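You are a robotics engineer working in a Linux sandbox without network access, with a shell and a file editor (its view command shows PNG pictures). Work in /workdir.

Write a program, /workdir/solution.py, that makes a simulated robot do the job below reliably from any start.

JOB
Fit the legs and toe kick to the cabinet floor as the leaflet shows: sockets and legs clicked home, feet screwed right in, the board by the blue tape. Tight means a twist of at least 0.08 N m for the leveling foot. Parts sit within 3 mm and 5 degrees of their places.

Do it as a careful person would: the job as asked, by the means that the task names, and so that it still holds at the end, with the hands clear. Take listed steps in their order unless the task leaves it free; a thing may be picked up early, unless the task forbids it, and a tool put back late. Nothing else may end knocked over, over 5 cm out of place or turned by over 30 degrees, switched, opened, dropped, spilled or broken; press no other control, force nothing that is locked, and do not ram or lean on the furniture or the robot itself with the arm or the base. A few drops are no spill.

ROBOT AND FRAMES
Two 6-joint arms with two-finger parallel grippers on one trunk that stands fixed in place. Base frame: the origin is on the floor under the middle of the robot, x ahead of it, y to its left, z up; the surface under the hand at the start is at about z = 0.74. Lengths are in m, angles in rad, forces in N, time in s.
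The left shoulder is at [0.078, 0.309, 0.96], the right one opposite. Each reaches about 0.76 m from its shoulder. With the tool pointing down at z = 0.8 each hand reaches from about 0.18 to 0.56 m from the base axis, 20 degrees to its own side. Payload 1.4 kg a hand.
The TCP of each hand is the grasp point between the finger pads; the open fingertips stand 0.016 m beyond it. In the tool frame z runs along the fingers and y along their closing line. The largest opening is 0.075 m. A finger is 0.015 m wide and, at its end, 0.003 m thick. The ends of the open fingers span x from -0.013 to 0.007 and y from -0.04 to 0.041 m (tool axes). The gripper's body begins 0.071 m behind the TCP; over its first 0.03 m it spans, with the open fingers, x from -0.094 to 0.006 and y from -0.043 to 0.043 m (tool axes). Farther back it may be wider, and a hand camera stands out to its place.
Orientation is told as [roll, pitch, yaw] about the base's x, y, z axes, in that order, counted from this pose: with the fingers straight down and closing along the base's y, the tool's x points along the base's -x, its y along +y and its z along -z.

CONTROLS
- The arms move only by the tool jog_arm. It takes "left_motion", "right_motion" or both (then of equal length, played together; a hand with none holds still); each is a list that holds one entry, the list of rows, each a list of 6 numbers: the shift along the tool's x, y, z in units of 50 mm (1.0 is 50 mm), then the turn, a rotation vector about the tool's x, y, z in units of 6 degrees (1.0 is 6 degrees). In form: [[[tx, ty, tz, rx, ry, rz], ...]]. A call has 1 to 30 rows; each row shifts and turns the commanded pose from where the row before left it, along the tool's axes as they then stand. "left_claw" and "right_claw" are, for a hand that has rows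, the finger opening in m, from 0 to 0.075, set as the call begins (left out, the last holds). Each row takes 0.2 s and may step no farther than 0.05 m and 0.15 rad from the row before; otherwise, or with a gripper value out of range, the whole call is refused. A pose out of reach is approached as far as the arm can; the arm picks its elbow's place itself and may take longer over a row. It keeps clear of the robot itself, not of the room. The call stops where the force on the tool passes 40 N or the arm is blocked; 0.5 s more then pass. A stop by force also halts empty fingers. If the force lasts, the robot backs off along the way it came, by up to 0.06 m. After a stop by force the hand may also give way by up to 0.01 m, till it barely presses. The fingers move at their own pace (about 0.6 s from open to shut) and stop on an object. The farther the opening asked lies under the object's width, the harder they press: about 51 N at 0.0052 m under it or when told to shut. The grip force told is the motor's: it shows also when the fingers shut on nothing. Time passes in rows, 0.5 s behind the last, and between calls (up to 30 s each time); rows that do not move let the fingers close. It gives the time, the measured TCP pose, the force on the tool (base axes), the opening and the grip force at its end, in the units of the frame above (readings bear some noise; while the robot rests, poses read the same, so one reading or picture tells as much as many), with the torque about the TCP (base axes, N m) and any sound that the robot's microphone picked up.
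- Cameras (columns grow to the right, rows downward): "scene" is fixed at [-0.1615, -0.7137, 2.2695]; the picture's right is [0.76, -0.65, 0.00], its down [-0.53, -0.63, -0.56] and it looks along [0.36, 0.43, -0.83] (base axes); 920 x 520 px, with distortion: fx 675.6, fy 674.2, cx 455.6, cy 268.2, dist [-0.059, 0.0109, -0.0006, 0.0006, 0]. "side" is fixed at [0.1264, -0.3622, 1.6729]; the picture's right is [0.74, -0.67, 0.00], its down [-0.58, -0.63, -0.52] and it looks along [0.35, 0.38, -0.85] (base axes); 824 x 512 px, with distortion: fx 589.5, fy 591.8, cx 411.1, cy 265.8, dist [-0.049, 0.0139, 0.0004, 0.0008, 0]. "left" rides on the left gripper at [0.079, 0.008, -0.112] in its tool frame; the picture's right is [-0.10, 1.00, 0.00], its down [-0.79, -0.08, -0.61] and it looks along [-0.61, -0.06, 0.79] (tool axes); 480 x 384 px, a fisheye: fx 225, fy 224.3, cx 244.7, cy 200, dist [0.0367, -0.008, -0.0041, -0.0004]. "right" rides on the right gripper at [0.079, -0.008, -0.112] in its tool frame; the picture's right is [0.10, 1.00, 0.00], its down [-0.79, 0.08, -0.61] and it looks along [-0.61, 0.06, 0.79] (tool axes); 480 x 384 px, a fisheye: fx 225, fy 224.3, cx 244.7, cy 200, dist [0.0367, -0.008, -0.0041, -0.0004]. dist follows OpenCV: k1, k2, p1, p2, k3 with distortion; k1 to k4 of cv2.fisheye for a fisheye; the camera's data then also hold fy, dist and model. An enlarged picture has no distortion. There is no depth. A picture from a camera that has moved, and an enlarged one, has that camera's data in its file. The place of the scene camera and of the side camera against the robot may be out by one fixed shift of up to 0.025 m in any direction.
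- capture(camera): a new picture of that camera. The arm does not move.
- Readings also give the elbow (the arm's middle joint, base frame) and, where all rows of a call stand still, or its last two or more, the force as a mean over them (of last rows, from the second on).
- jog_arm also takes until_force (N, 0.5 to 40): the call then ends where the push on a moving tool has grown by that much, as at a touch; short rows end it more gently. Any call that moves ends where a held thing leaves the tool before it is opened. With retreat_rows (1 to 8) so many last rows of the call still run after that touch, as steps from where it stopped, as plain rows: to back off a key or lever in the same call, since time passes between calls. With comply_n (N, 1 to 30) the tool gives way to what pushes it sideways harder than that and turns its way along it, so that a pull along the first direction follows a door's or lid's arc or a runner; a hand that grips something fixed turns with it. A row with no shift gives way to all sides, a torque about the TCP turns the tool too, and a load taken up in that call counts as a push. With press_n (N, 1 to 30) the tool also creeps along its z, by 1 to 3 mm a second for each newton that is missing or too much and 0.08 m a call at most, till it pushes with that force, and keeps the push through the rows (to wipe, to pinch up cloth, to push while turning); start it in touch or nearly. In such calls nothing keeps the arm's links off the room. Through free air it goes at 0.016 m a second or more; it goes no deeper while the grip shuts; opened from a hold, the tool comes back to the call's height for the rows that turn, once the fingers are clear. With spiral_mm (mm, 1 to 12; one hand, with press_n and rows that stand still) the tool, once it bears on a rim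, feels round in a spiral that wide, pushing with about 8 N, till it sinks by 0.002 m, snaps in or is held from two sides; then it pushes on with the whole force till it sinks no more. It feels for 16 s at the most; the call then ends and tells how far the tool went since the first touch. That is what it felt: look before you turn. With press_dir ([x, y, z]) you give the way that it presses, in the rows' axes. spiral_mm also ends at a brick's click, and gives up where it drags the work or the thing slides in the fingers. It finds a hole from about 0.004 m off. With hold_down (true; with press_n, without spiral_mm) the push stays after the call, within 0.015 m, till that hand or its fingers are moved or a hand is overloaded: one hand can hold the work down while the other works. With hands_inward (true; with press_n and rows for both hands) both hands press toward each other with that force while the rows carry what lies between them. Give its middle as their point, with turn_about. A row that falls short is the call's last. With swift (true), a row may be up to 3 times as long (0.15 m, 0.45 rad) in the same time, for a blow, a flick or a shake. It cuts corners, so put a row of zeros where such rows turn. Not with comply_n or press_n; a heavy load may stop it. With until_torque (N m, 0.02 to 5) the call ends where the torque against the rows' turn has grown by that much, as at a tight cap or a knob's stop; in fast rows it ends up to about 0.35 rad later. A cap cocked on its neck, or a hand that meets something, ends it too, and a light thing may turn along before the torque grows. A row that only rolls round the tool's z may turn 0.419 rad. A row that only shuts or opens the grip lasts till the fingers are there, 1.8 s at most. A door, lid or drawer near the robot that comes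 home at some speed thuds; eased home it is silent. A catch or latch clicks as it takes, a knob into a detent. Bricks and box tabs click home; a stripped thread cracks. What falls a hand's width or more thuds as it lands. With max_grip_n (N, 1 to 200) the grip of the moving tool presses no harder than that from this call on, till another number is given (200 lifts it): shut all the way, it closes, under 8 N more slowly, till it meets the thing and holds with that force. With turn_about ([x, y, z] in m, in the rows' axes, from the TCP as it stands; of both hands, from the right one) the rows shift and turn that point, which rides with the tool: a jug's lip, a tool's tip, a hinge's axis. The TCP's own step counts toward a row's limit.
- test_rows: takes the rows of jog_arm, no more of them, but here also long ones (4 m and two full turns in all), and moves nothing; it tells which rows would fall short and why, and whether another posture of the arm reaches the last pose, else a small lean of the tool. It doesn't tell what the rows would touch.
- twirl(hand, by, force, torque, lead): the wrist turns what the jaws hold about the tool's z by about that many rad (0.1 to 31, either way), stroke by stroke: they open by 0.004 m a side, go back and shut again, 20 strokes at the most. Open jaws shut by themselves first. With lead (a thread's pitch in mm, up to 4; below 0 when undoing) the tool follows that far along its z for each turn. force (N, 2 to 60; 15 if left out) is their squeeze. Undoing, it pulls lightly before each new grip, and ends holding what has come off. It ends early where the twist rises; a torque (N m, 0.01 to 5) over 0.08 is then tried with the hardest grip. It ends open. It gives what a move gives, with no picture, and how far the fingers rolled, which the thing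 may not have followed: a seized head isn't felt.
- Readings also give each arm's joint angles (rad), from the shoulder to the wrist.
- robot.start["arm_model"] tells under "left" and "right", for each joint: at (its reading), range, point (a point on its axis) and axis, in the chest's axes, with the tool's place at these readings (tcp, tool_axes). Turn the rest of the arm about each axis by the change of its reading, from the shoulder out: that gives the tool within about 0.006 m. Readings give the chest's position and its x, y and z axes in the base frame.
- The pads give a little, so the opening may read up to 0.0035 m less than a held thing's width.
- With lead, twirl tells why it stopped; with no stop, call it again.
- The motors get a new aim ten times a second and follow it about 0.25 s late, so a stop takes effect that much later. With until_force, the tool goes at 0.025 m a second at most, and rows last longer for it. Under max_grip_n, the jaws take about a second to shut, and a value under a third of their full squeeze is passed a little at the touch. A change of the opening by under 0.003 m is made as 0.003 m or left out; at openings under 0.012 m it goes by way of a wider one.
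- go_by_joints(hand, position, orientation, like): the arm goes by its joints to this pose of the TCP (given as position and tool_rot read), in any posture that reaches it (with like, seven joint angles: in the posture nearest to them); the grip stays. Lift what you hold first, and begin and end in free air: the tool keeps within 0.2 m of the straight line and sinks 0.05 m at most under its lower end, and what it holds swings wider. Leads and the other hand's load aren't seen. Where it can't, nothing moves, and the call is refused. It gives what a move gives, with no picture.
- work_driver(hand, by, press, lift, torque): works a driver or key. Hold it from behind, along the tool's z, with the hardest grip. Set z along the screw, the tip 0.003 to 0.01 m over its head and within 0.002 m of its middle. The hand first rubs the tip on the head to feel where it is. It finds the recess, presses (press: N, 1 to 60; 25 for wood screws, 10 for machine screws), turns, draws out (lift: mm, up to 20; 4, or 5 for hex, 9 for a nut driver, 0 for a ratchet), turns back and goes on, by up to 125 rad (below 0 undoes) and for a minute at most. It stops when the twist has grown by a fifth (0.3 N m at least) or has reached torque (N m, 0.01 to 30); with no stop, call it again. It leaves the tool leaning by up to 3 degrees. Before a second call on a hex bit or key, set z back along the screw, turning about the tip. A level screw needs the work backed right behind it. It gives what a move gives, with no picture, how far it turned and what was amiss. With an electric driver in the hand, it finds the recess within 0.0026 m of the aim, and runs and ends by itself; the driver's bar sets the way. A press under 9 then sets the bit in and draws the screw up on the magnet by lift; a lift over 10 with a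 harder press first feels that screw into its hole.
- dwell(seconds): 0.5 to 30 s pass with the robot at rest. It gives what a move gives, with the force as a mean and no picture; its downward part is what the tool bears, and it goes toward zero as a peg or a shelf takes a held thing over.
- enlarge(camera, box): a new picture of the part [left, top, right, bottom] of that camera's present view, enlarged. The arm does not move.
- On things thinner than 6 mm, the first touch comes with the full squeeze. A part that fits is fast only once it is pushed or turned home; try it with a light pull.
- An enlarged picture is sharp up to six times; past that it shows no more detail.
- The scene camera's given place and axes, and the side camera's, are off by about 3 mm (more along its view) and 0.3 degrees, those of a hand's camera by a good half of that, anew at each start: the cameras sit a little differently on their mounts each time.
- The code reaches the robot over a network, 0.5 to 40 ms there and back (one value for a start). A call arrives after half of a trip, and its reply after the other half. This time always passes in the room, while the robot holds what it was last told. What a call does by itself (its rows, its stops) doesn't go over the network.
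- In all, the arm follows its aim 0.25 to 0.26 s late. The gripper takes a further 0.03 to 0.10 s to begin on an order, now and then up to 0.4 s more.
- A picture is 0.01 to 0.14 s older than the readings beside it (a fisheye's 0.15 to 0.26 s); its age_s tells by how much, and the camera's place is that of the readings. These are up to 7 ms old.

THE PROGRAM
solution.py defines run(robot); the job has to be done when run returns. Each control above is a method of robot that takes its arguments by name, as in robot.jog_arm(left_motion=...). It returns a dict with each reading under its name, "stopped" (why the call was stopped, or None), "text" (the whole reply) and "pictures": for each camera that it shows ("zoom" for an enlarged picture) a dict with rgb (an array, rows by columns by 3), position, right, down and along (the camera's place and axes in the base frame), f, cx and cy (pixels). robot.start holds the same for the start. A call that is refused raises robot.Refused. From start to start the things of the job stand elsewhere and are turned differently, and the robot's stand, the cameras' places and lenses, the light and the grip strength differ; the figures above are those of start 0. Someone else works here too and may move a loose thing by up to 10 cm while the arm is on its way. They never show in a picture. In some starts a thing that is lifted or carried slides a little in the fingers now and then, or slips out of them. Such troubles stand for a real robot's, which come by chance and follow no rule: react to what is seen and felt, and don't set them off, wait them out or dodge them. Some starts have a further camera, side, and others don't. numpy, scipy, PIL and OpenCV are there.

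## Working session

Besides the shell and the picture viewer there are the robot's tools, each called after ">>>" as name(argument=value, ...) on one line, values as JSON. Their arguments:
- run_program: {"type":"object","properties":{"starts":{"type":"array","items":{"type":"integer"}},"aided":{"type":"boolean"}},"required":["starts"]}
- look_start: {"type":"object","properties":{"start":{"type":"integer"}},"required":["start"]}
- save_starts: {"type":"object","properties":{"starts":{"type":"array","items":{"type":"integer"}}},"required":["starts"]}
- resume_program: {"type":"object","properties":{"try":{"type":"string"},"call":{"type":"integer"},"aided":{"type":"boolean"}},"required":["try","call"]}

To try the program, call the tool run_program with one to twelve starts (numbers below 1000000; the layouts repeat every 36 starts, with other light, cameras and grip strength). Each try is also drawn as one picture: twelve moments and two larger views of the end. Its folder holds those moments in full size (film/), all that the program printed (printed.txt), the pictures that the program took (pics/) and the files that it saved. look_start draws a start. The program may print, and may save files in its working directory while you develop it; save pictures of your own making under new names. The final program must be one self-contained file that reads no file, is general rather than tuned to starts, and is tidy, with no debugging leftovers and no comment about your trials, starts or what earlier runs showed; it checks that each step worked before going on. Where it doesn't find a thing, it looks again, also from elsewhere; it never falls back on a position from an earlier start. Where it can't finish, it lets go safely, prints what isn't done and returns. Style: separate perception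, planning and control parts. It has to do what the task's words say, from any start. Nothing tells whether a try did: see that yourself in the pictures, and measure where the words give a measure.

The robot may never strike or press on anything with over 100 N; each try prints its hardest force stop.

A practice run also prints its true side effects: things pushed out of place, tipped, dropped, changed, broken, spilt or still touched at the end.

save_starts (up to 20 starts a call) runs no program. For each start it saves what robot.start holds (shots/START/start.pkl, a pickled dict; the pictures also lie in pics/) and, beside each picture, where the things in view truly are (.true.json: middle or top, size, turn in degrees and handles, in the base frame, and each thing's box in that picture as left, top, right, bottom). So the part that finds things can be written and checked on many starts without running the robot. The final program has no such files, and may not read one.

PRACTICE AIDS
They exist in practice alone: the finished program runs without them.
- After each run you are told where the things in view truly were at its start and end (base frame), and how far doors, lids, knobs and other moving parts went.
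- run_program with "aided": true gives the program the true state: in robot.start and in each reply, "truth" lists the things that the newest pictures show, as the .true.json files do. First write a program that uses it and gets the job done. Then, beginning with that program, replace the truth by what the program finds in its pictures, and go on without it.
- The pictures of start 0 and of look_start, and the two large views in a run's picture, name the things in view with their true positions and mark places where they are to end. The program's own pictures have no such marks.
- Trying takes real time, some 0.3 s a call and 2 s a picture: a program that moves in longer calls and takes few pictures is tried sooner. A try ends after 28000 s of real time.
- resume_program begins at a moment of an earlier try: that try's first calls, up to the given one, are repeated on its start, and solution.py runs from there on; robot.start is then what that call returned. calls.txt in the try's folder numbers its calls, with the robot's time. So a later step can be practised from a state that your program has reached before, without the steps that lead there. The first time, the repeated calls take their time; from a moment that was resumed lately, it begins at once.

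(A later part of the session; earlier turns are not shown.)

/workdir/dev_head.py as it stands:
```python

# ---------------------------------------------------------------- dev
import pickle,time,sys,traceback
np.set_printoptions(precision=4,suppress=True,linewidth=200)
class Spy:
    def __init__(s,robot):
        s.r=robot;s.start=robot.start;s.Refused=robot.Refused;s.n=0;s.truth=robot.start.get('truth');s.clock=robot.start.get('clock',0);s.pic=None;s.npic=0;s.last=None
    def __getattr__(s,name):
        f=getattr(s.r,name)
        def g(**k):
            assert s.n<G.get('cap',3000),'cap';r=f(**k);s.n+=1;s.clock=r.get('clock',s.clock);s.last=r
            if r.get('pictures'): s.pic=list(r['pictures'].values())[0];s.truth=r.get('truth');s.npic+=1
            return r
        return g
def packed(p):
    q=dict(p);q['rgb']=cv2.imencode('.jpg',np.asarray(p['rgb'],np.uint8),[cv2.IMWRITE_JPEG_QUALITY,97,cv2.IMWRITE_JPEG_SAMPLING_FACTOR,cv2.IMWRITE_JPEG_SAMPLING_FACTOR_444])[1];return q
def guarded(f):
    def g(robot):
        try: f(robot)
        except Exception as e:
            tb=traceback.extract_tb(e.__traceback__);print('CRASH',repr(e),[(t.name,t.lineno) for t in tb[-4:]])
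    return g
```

```bash
cd /workdir; ls; wc src/*.py; cat mk.sh dv.sh lg.sh
```

```text
__pycache__
cal.pkl
cal2.pkl
dev_1.py
dev_2.py
dev_b.py
dev_head.py
dev_main.py
dev_r.py
dev_s.py
dev_survey.py
dev_t.py
dev_x.py
dev_y.py
devcam.py
devexp.py
devkin.py
devlib.py
dv.sh
e1.py
e2.py
ed.py
lg.sh
lib_truth.py
log.txt
m0.txt
m1.txt
mk.sh
mock.py
pics
runs
shots
show_truth.py
sol.py
solution.py
src
src_bak1
src_bak2
src_bak3
src_bak4
src_bak5
start0
t1.py
t2.py
t3.py
t4.py
t5.py
t6.py
t7.py
t8.py
t9.py
u1.py
u2.py
u3.py
u4.py
u5.py
u6.py
u7.py
u8.py
u9.py
v
w0.py
w1.py
w2.py
w3.py
w4.py
w5.py
w6.py
x1.py
x10.py
x11.py
x12.py
x13.py
x14.py
x15.py
x16.py
x17.py
x18.py
x19.py
x2.py
x20.py
x21.py
x22.py
x23.py
x3.py
x4.py
x5.py
x6.py
x7.py
x8.py
x9.py
y1.py
y2.py
z1.py
z2.py
z3.py
z4.py
z5.py
   471   3236  23430 src/a_base.py
   409   2824  23425 src/b_see.py
   440   3416  26444 src/c_plan.py
   229   1370  12331 src/d_act.py
   366   2401  21783 src/e_job.py
   415   2462  21368 src/f_fit.py
   157    617   6568 src/g_job.py
  2487  16326 135349 total
#!/bin/bash
cd /workdir; cat src/[a-g]_*.py > sol.py
#!/bin/bash
cd /workdir; ./mk.sh; cat sol.py dev_head.py dev_main.py $1 > solution.py; python -c "import solution"
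#!/bin/bash
# lg.sh run from to [see]
f=$(ls -d /workdir/runs/$1*|head -1)/log.txt
if [ -z "$4" ]; then awk -v a=$2 -v b=$3 '$1>=a && $1<=b' $f | grep -v -e " see " -e "CHECKP" -e back_off; else awk -v a=$2 -v b=$3 '$1>=a && $1<=b' $f; fi | sed -E 's/^ *([0-9]+) +[0-9.]+ +/\1 /; s/the force on the tool changed.*\| None/force/; s/^([0-9]+) ! .*(force)/\1 !\2/; s/ +/ /g; s/F\[ /F[/' | sed -E "s/socket\(/s(/g; s/leg\(/l(/g; s/foot\(/f(/g; s/clip\(/c(/g; s/cabinet floor/panel/; s/height_of_load/hgt/" | cut -c1-150
```

```bash
cd /workdir; cat src/g_job.py
```

```text
# ======================================================================================
# The job
# ======================================================================================


class Job:
    """Takes the leaflet's steps in their order, and goes on after a setback."""

    TRIES = 8

    def __init__(self, robot):
        self.world = World()
        self.arms = [Arm(robot, side) for side in ("left", "right")]
        self.planner = Planner(self.world, self.arms)
        self.scout = Scout(self.world, self.arms, self.planner)
        self.fitter = Fitter(self.world, self.planner, self.scout)

    @property
    def holder(self):
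        return next((arm for arm in self.arms if arm.load), None)

    # ---------------------------------------------------------------- the steps

    def prepare(self, attempt):
        self.scout.learn_arms()
        self.scout.survey()

    def make_room(self, attempt):
        """Draw the panel nearer where its far side is at the end of the arms' reach."""
        pull = None if attempt else self.planner.panel_pull()
        if pull:
            self.fitter.pull_panel(*pull)

    def bring(self, shape, hole, attempt):
        """Make one move toward having a part of that shape in its place."""
        if self.world.last_seen is not None or not self.world.at_hand(shape):
            self.scout.look_into(shape, hole)
            self.scout.find_missing()
        for thing in self.world.at_hand(shape):
            self.scout.learn_ends(thing)
        things = [thing for thing in self.world.at_hand(shape) if thing.ends_known]
        if not things:
            raise Setback(f"no {shape.name} is at hand")
        self.world.move_panel(level(self.world.panel.pose, PANEL_Z))
        home = self.world.home(shape, hole)
        in_place = [thing for thing in things if np.linalg.norm((thing.middle - place_of(home))[:2]) < 30 * MM]
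        on_panel = [thing for thing in things if self.world.support(thing.middle) == PANEL_Z]
        moves = (self.planner.next_move(choice, home, attempt) for choice in (in_place, on_panel, things) if choice)
        move = next(filter(None, moves), None)
        if move is None:
            self.fitter.rake(*self.planner.rake(things))
        elif move.final and shape in CLICKING and attempt % 3 < 2 and move.thing.sunk_into(home):
            self.fitter.press_again(move, hole)
        else:
            self.fitter.take(move)
            if move.final:
                self.fitter.insert(move.arm, hole, 1.2 if attempt or shape is FOOT else 0.5)
            else:
                self.fitter.set_down(move.arm, move.goal)

    def fit(self, shape, hole, attempt):
        for _ in range(8):
            if (shape, hole) not in self.world.fitted:
                self.bring(shape, hole, attempt)
        if (shape, hole) not in self.world.fitted:
            raise Setback(f"no {shape.name} could be brought to its place")
        if shape is FOOT:
            self.fitter.screw(hole)

    def fit_board(self, attempt):
        """Take the board and put it in; one that is in hand from an earlier try is taken anew only now and then."""
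        if attempt % 4 == 3 and self.holder:
            self.fitter.put_aside(self.holder)
        if not self.holder:
            move, pinch = self.planner.board_move(self.scout.find_board(), self.world.home(BOARD, None))
            self.fitter.take_board(move, pinch, 18 + 12 * attempt)
        self.fitter.insert_board(self.holder)

    # ---------------------------------------------------------------- their order

    def undone(self):
        """The parts that are not yet home, in the leaflet's order; within one kind, the far places come first."""
        def reach(hole):
            return min(np.linalg.norm(place_of(self.world.home(BOARD, hole)) - arm.linkage.base) for arm in self.arms)

        return [(shape, hole) for shape, holes in PLACES.items()
                for hole in (sorted(holes, key=reach, reverse=True) if self.world.panel else holes)
                if (shape, hole) not in self.world.fitted or shape is FOOT and hole not in self.world.screwed]

    def recover(self):
        """Free the hands after a setback, and find again what has gone astray."""
        for arm in self.arms:
            if arm.load and not arm.holds(arm.load.width):
                self.world.last_seen, arm.load = place_of(arm.pose), None
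            self.fitter.back_off(arm)
            if arm.stalls > 2 and not arm.load:
                arm.unwind(PARKED)
        if self.world.panel:
            self.scout.check_panel()
        for arm in self.arms:
            if arm.load and arm.load.thing.shape is not BOARD:
                self.fitter.put_aside(arm)

    def persist(self, step, *args):
        """Try a step until it works; returns whether it did."""
        for attempt in range(self.TRIES):
            try:
                if attempt:
                    self.recover()
                step(*args, attempt)
                return True
            except (Setback, ValueError) as setback:
                print(f"Setback: {setback}.")
        return False

    def work(self):
        for _ in range(2 * len(self.undone())):
            if any(arm.pops for arm in self.arms):
                self.persist(lambda attempt: self.scout.check_clicked())
            if not self.undone():
                return
            shape, hole = self.undone()[0]
            if not (self.persist(self.fit_board) if shape is BOARD else self.persist(self.fit, shape, hole)):
                return

    def withdraw(self, attempt):
        """Bring the hands clear of the work, after setting down what they hold."""
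        for arm in self.arms:
            if arm.load:
                self.fitter.back_off(arm)
                self.fitter.put_aside(arm)
            self.fitter.back_off(arm)
            self.scout.park(arm)

    def give_up(self):
        for arm in self.arms:
            with suppress(Setback):
                if arm.load:
                    self.fitter.lower_and_let_go(arm)
                self.fitter.back_off(arm)

    def report(self):
        for shape, hole in self.undone():
            print(f"Not done: the {shape.name}" + (f" at the {hole} hole." if hole else "."))
        if not self.undone():
            print("Done: the sockets, clips, legs, feet and the board are fitted.")


def run(robot):
    job = Job(robot)
    if job.persist(job.prepare) and job.persist(job.make_room):
        job.work()
    if not job.persist(job.withdraw):
        job.give_up()
    job.report()
```

```bash
cd /workdir; cat src/f_fit.py
```

```text
DIP = 7 * MM  # fine moves end with this much of a descent
FULL_TURN = 2 * np.pi * THREAD_LENGTH / THREAD_PITCH  # takes a foot to the end of its thread
FREE_RUN, SURELY_TIGHT = FULL_TURN - 45 * DEG, FULL_TURN + 90 * DEG
TIGHT = 0.08  # N m
RUNNING_PUSH, TIGHTENING_PUSH = 5.0, 13.0  # these raise the friction of the socket, against which a foot is turned


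class Fitter:
    """The hands' skills. Each checks its result and raises Setback if that is amiss."""

    def __init__(self, world, planner, scout):
        self.world, self.planner, self.scout = world, planner, scout

    # ---------------------------------------------------------------- taking and leaving

    def over(self, arm, tool, thing):
        """The tool's pose, raised until the fingertips clear the top of the thing."""
        top = apply(thing.pose, thing.shape.corners)[:, 2].max()
        return self.planner.above(arm, tool, max(HOVER, top + 28 * MM - tool[2, 3]))

    def close_in(self, arm, thing, grasp, opening, measure):
        """Bring the open fingers round a thing, measuring it anew on the way. They stay over whatever their tips touch."""
        planned, raised = thing.middle, 0.0
        self.scout.go(arm, arm.linkage.read_joints(self.over(arm, thing.pose @ grasp, thing)), opening)
        for count in range(7):
            measure(count > 0)
            goal = shift(0, 0, raised) @ thing.pose @ grasp
            if np.linalg.norm(thing.middle - planned) > 25 * MM or arm.linkage.slack(arm.linkage.read_joints(goal)) < -0.05:
                raise Setback(f"the {thing.shape.name} is not where the hand can take it")
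            if np.linalg.norm(place_of(goal) - place_of(arm.pose)) < (1.5 + 0.3 * count) * MM:
                break
            stopped = arm.steer(goal, 6 * MM, DIP, until_force=10)
            short = arm.pose[2, 3] - goal[2, 3]
            if stopped or short > 2.5 * MM and arm.read_pose[2, 3] - arm.aim[2, 3] > 4.5 * MM:
                raised += max(short, 0) + 1 * MM
                if raised > 7.5 * MM:
                    raise Setback(f"something is in the fingers' way to the {thing.shape.name}")
        arm.tare()

    def seize(self, move):
        """Close the fingers on a loose thing; returns the opening with which they came."""
        arm, thing = move.arm, move.thing
        opening = self.planner.roomy_costs(arm, (thing.pose @ move.grasp)[None], move.width, HOVER, [thing])[1][0]
        self.close_in(arm, thing, move.grasp, opening, lambda again: self.scout.sight(arm, thing, again))
        arm.grip()
        self.world.loose.remove(thing)
        arm.load = Load(thing, inverse(arm.pose) @ thing.pose, move.width)
        arm.load.seat[1, 3] -= apply(arm.load.seat, thing.shape.middle)[1]
        return opening

    def take(self, move):
        arm, thing, opening = move.arm, move.thing, self.seize(move)
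        if not arm.holds(move.width) or arm.steer(self.planner.above(arm, arm.pose, HOVER), 8 * MM, until_force=14):
            self.world.lose(thing)
            self.let_go(arm, opening)
            raise Setback(f"the {thing.shape.name} did not come up with the hand")
        self.check_hold(arm)
        if not self.scout.sight_load(arm, 0.0):
            raise Setback(f"the {thing.shape.name} in the hand can't be made out")
        aside = np.clip(apply(arm.load.seat, thing.shape.middle)[1], -2 * MM, 2 * MM)
        arm.linkage.errors[12] -= aside / 2
        arm.load.seat[1, 3] -= aside / 2

    @staticmethod
    def check_hold(arm):
        if not arm.holds(arm.load.width):
            raise Setback(f"the {arm.load.thing.shape.name} slipped out of the hand")

    def let_go(self, arm, opening):
        """Open the fingers and lift them clear of what they held."""
        thing = arm.load.thing
        arm.relax()
        thing.pose, arm.load = arm.pose @ arm.load.seat, None
        arm.play([], claw=opening, rest=4)
        arm.steer(self.over(arm, arm.pose, thing), step=8 * MM)

    def carry(self, arm, goal, rise, pressed=False):
        """Bring the load over its goal; returns the goal as spun for the arm, and the opening to let go with."""
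        goal, opening = self.planner.spin_for(arm, goal, rise, pressed)
        self.scout.go(arm, arm.linkage.read_joints(shift(0, 0, rise) @ goal @ inverse(arm.load.seat)))
        self.check_hold(arm)
        return goal, opening

    def set_down(self, arm, goal):
        """Stand or lay the load on the panel."""
        thing = arm.load.thing
        goal, opening = self.carry(arm, goal, 22 * MM)
        seen_level = inverse(self.world.panel.pose)
        goal = self.scout.sight_panel(arm, arm.view()).pose @ seen_level @ goal
        if thing.shape is not BOARD:
            self.scout.sight_load(arm, 0.2)
        goal = spun_like(goal, thing.pose) if thing.shape.round else goal
        for height in (9 * MM, 5 * MM):
            arm.steer(shift(0, 0, height) @ goal @ inverse(arm.load.seat), 6 * MM, DIP)
        arm.tare()
        arm.steer(shift(0, 0, -2.5 * MM) @ goal @ inverse(arm.load.seat), step=1.5 * MM, until_force=3.5)
        self.let_go(arm, opening)
        self.world.loose.append(thing)
        if thing.shape is not BOARD:
            self.scout.sight(arm, thing)

    def back_off(self, arm):
        """Lift a hand out from among the parts."""
        arm.relax()
        if self.planner.clearance(arm, arm.joints[None], arm.width, load=arm.load)[0] < 15 * MM:
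            if not arm.load and 5 * MM < arm.width < 60 * MM:
                arm.play([], claw=arm.width + 12 * MM, rest=4)
            arm.steer(self.planner.above(arm, arm.pose, 45 * MM), step=6 * MM, until_force=20)

    def put_aside(self, arm):
        """Set the load down wherever the hand can."""
        self.set_down(arm, self.planner.resting_place(arm))

    def lower_and_let_go(self, arm):
        """As a last resort, lower the load straight down until it rests on something, and leave it there."""
        arm.tare()
        bottom = apply(arm.pose @ arm.load.seat, arm.load.thing.shape.corners)[:, 2].min()
        arm.steer(shift(0, 0, TABLE_Z - bottom) @ arm.pose, step=2 * MM, until_force=4)
        self.let_go(arm, opening_for(arm.load.width))

    def drag(self, thing, arm, tool, draw, push, measure):
        """Hook a thing with the shut fingertips and draw it along under a push."""
        hook = inverse(thing.pose) @ tool
        self.scout.go(arm, arm.linkage.read_joints(self.planner.above(arm, tool, 25 * MM)), 0.0)
        for height in (14 * MM, 9 * MM):
            measure()
            arm.steer(self.planner.above(arm, thing.pose @ hook, height), step=6 * MM, until_force=8)
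        arm.tare()
        arm.steer(thing.pose @ hook, step=1.5 * MM, until_force=3)
        shares = np.linspace(0, 1, 12)[:, None]
        arm.bear(shift(*(shares * draw).T) @ arm.pose, np.minimum(4 * shares, 1) * push, FINGERTIP, [arm.lag] * len(shares), until_force=22)
        arm.relax()
        arm.steer(self.planner.above(arm, shift(*-6 * MM * unit(draw)) @ arm.pose, 40 * MM), step=6 * MM)

    def rake(self, thing, arm, tool, draw):
        """Draw a part nearer that is too far to grasp."""
        self.drag(thing, arm, shift(0, 0, -4 * MM) @ tool, draw, 1.5 * unit(draw) - 2 * UP, lambda: self.scout.sight(arm, thing))
        thing.pose = shift(*draw) @ thing.pose
        self.world.lose(thing)

    def pull_panel(self, arm, tool, draw):
        """Draw the panel a little nearer by its far edge."""
        panel = self.world.panel
        self.drag(panel, arm, tool, draw + 7 * MM * unit(draw), 6 * unit(draw) - 2.5 * UP, lambda: self.scout.sight_panel(arm, arm.view()))
        self.world.move_panel(shift(*draw) @ panel.pose)
        self.scout.check_panel()

    # ---------------------------------------------------------------- putting parts in

    def line_up(self, arm, gauge):
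        """Steer the load to just over the mouth of its place, as the gauge shows it; returns its home."""
        load, shape = arm.load, arm.load.thing.shape
        for count in range(10):
            self.check_hold(arm)
            home = gauge()
            home = spun_like(home, load.thing.pose) if shape.round else home
            misses = apply(inverse(home) @ load.thing.pose, TIPS.get(shape, np.zeros((1, 3))))
            misses[:, :2] -= TIPS.get(shape, np.zeros((1, 3)))[:, :2]
            gap, aside = misses[:, 2].min() - DEPTH[shape], np.linalg.norm(misses[:, :2], axis=1).max()
            askew = np.linalg.norm(rotation_vector(load.thing.pose @ inverse(home)))
            near = (0.45 + 0.2 * count + 0.8 * (shape is BOARD)) * MM
            if count and gap < 8 * MM and aside < near and askew < (1.2 + 0.2 * count) * DEG:
                break
            if askew > 5 * DEG and np.isinf(self.planner.pose_costs(arm, (home @ inverse(load.seat))[None], load.width, 0, reserve=0)[0]):
                raise Setback(f"the {shape.name} has shifted in the hand")
            wanted = home @ shift(0, 0, DEPTH[shape] + (4.5 if count else 6.5) * MM)
            if askew < 0.7 * DEG and shape is not BOARD:
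                wanted[:3, :3] = load.thing.pose[:3, :3]
            arm.steer(wanted @ inverse(load.seat), 4 * MM, DIP, until_force=9)
        return home

    def slide_in(self, arm, gauge, rest=0.0):
        """Slide the load into the mouth of its place and on toward its rest height.

        Returns the plunge and its depth at which the load is to rest, or None twice if the load does not enter.
        """
        load, shape = arm.load, arm.load.thing.shape
        for _ in range(2):
            home = self.line_up(arm, gauge)
            height = apply(inverse(home) @ load.thing.pose, TIPS.get(shape, np.zeros((1, 3))))[:, 2].mean()
            plunge, mouth = Plunge(arm, place_of(load.seat) * (shape is not BOARD), -home[:3, 2]), height - DEPTH[shape]
            plunge.go(mouth + 8 * MM)
            if plunge.depth < mouth + 5 * MM:
                plunge.wiggle(5, 2.5 * MM)
                plunge.go(mouth + 9 * MM)
            self.check_hold(arm)
            if plunge.depth > mouth + 5 * MM:
                plunge.go(height - rest + 1 * MM, until_force=7)
                return plunge, height - rest
            plunge.go(mouth - 9 * MM)
        return None, None

    @staticmethod
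    def press_home(plunge, force, done):
        """Press until done; in between, let the hand give way to whatever wedges the load."""
        for attempt in range(3):
            if not done():
                if attempt:
                    plunge.arm.relax()
                    plunge.start = shift(*-plunge.depth * plunge.down) @ plunge.arm.pose
                    plunge.wiggle(min(force, 12), 1.5 * MM)
                plunge.press(force + 3 * attempt, done)

    def present(self, arm, hole):
        """Bring the load over its place and see how it now sits in the hand; returns the opening to let go with.

        A leg is measured on the way, over the bare panel, for its end is lost against a dark socket.
        """
        shape = arm.load.thing.shape
        home, rise = self.world.home(shape, hole), DEPTH[shape] + 18 * MM
        if shape is LEG:
            inward = 70 * MM * unit((place_of(self.world.panel.pose) - place_of(home)) * [1, 1, 0])
            goal = self.planner.spin_for(arm, home, rise, True)[0]
            joints = arm.linkage.read_joints(shift(*inward + rise * UP) @ goal @ inverse(arm.load.seat))
            if arm.linkage.slack(joints) > SLACK / 2:
                self.scout.go(arm, joints)
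                self.check_hold(arm)
                self.scout.sight_load(arm, 0.18)
        opening = self.carry(arm, home, rise, shape in CLICKING)[1]
        if shape is not LEG:
            self.scout.sight_load(arm, 0.22)
        return opening

    def insert(self, arm, hole, lean):
        """Slide the load into its place and press it home; what takes it may lean by so many degrees."""
        shape, clicks = arm.load.thing.shape, arm.clicks
        rest = THREAD_LENGTH if shape is FOOT else 0.0
        for _ in range(2):
            opening = self.present(arm, hole)
            plunge, bottom = self.slide_in(arm, lambda: self.scout.gauge(arm, hole, lean), rest)
            if plunge:
                break
        else:
            raise Setback(f"the {shape.name} would not go into its place")
        if shape in CLICKING:
            self.press_home(plunge, 32, lambda: arm.clicks > clicks)
        else:
            plunge.press(5)
            self.press_home(plunge, 7, lambda: plunge.depth > bottom - 2 * MM)
        unheard = shape in CLICKING and arm.clicks <= clicks
        self.leave(arm, hole, opening, rest, -np.inf if unheard else 3.5 * MM, arm.clicks > clicks)

    def press_again(self, move, hole):
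        """Grip a part that stands in its place without having clicked, and press it home."""
        arm, opening = move.arm, self.seize(move)
        self.check_hold(arm)
        clicks = arm.clicks
        self.press_home(Plunge(arm, place_of(arm.load.seat)), 32, lambda: arm.clicks > clicks)
        self.leave(arm, hole, opening, 0.0, (3.5 if arm.clicks > clicks else 1.5) * MM, arm.clicks > clicks)

    def leave(self, arm, hole, opening, rest, tolerance, clicked):
        """Let go of a part in its place, and see that it stands within the tolerance of its rest height."""
        thing, shape, home = arm.load.thing, arm.load.thing.shape, clicked
        self.let_go(arm, opening)
        thing.pose = self.world.home(shape, hole) @ shift(0, 0, rest)
        self.world.fitted[shape, hole] = thing
        try:
            height = self.scout.height_of_fitted(arm, shape, hole, rise=2.5 if clicked else 5)
            home = clicked if height is None else height < rest + tolerance
        finally:
            if not home:
                self.world.unfit(shape, hole)
        if not home:
            raise Setback(f"the {shape.name} did not go right home")

    # ---------------------------------------------------------------- the board

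    def take_board(self, move, pinch, force):
        """Pinch the board with that force, keep it upright while it rises out of its stand, and only then grip it hard.

        From above the board shows poorly, so the hand finds its way by the panel.
        """
        arm, board = move.arm, move.thing
        local = inverse(self.world.panel.pose) @ board.pose

        def measure(again):
            self.scout.match_panel(arm, arm.view())
            board.pose = self.world.panel.pose @ local

        self.close_in(arm, board, pinch, BOARD_OPENING, measure)
        start = arm.pose
        arm.grip(force)
        self.world.loose.remove(board)
        arm.load = Load(board, inverse(move.grasp), move.width)
        for rise in np.arange(0, 37, 6) * MM:
            arm.steer(self.planner.above(arm, start, rise), step=3 * MM, rest=1)
        arm.grip()
        self.check_hold(arm)

    def insert_board(self, arm):
        """Slide the board down into both channels and centre it; it arrives with its foot swung away from the legs."""
        board, lean = arm.load.thing, self.planner.board_lean(arm)
        self.carry(arm, self.world.home(BOARD, None) @ lean @ shift(0, 9 * MM, 0) @ turn("x", 7 * DEG), DEPTH[BOARD] + 25 * MM)
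        watcher = self.scout.post_watcher(arm, self.scout.on_panel(0, 0.11, 0.04), 0.5, 55 * DEG)
        plunge, bottom = self.slide_in(arm, lambda: self.scout.gauge_held_board(arm, watcher) @ lean)
        if not plunge:
            raise Setback("the board would not go into the clips")
        plunge.press(8)
        self.press_home(plunge, 14, lambda: plunge.depth > bottom - 1.5 * MM)
        for _ in range(4):
            arm.relax()
            home = self.scout.gauge_held_board(arm, watcher)
            along = apply(inverse(home), board.middle)[0]
            if abs(along) < 1.2 * MM:
                break
            arm.steer(shift(*-along * home[:3, 0]) @ arm.pose, step=1 * MM, until_force=6)
        self.let_go(arm, 30 * MM)
        self.world.fitted[BOARD, None] = board
        seen = self.scout.gauge_board(board, [arm, watcher], 2.0)
        misses = apply(inverse(self.world.home(BOARD, None)) @ board.pose, TIPS[BOARD]) - TIPS[BOARD]
        if seen and np.abs(misses).max() > 2.6 * MM:
            self.world.unfit(BOARD, None)
            raise Setback("the board is not quite in its place")

    # ---------------------------------------------------------------- screwing

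    def foot_height(self, arm, hole):
        height = self.scout.height_of_fitted(arm, FOOT, hole)
        if height is None:
            raise Setback("the foot to be screwed in can't be made out")
        return height

    def stroke(self, crank, hole, steps, push):
        def counted():
            for step in steps:
                self.world.turned[hole] += step
                yield step

        crank.stroke(counted(), push)

    def watch_crank(self, crank, hole):
        """Check that the open hand is still round the foot's home, and that the foot sinks as it should."""
        height = self.foot_height(crank.arm, hole)
        if np.linalg.norm(crank.miss(self.world.home(FOOT, hole))[:2]) > 4 * MM:
            raise Setback("the hand has strayed from the foot")
        if abs(height - crank.height) > 3.2 * MM:
            self.world.turned[hole] = np.clip(FULL_TURN * (1 - (height - 1 * MM) / THREAD_LENGTH), 0, FREE_RUN)
            self.world.tight.discard(hole)
            raise Setback("the foot does not follow its thread")

    def screw(self, hole):
        """Screw a foot in until it is tight."""
        foot, turned = self.world.fitted[FOOT, hole], self.world.turned
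        height = THREAD_LENGTH * max(1 - turned[hole] / FULL_TURN, 0)
        foot.pose = self.world.home(FOOT, hole) @ shift(0, 0, THREAD_LENGTH / 2)
        arm, grasp, sweep = self.planner.stroke(foot)
        foot.pose = self.world.home(FOOT, hole) @ shift(0, 0, height)
        self.close_in(arm, foot, grasp, opening_for(FOOT_WIDTH), lambda again: self.foot_height(arm, hole))
        crank = Crank(arm, self.world.home(FOOT, hole), grasp, sweep, height)
        crank.rehearse(lambda: self.scout.sight_panel(arm, arm.view()) and self.world.home(FOOT, hole))
        while turned[hole] < FREE_RUN - 1 * DEG:
            self.stroke(crank, hole, [min(sweep, FREE_RUN - turned[hole])], RUNNING_PUSH)
            self.watch_crank(crank, hole)
        (self.tighten_with_clip if hole in CLIP_HOLES else self.tighten)(crank, hole)
        self.watch_crank(crank, hole)
        self.world.screwed.add(hole)
        arm.steer(self.over(arm, arm.pose, foot), 8 * MM)

    def tighten(self, crank, hole):
        """Turn a foot on past the end of its thread, where its leg turns along, and press harder until the twist is enough."""
        push = TIGHTENING_PUSH
        while hole not in self.world.tight:
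            if push > 2 * TIGHTENING_PUSH:
                raise Setback("the foot does not come tight")
            self.stroke(crank, hole, np.array([0.8, 0.1, 0.1]) * crank.sweep, push)
            if self.world.turned[hole] > SURELY_TIGHT:
                push += 4
                if crank.added_twist > TIGHT:
                    self.world.tight.add(hole)

    def tighten_with_clip(self, crank, hole):
        """Turn a foot on in small steps until it is tight, while the other hand's camera watches the clip on its leg.

        A clip that is taken past its home is taken on round, for turning back would loosen the foot.
        """
        channel, span, world = apply(self.world.home(CLIP, hole), CLIP_CHANNEL.middle), 24 * DEG, self.world
        seen = []  # the clip's turn, and the foot's

        def next_step():
            """How far to turn on; None if the clip is hidden where it matters."""
            yaw = self.scout.clip_turn(watcher, hole)
            if yaw is None:
                far = hole in world.tight and seen and seen[-1][0] % (2 * np.pi) + seen[-1][1] - world.turned[hole] > 2 * span
                return span if far else None
            seen.append((yaw, world.turned[hole]))
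            yaws = np.array(seen)[:, 0]
            followed = wrap(np.median(yaws[:5]) - yaws[-2:])
            if followed.min() > 2.5 * DEG or crank.added_twist > TIGHT * (1.2 if followed[-1] > 1 * DEG else 1.8):
                world.tight.add(hole)
            if hole not in world.tight:
                return (0.2 if followed[-1] > 2.5 * DEG else 1.5 if followed[-1] > 1 * DEG else 3.2) * DEG
            left = yaw % (2 * np.pi)
            return 0.0 if abs(yaw) < 4.5 * DEG else max(left - 14 * DEG, 0.7 * left)

        def steps():
            room = span
            while room > 1 * DEG and (step := next_step()):
                yield min(room, step)
                room -= step

        for first in np.array([0, 0.5, 1, 0.25, 0.75]) * (crank.sweep - span):
            crank.swing(first + span)
            swept = crank.arm.body()
            crank.swing(first)
            watcher = self.scout.post_watcher(crank.arm, channel, 0.38, 50 * DEG, swept)
            for _ in range(25):
                step = next_step()
                if step == 0:
                    return
                if step is None:
                    break
                self.stroke(crank, hole, steps(), TIGHTENING_PUSH)
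        raise Setback("the clip does not come round to its place")
```

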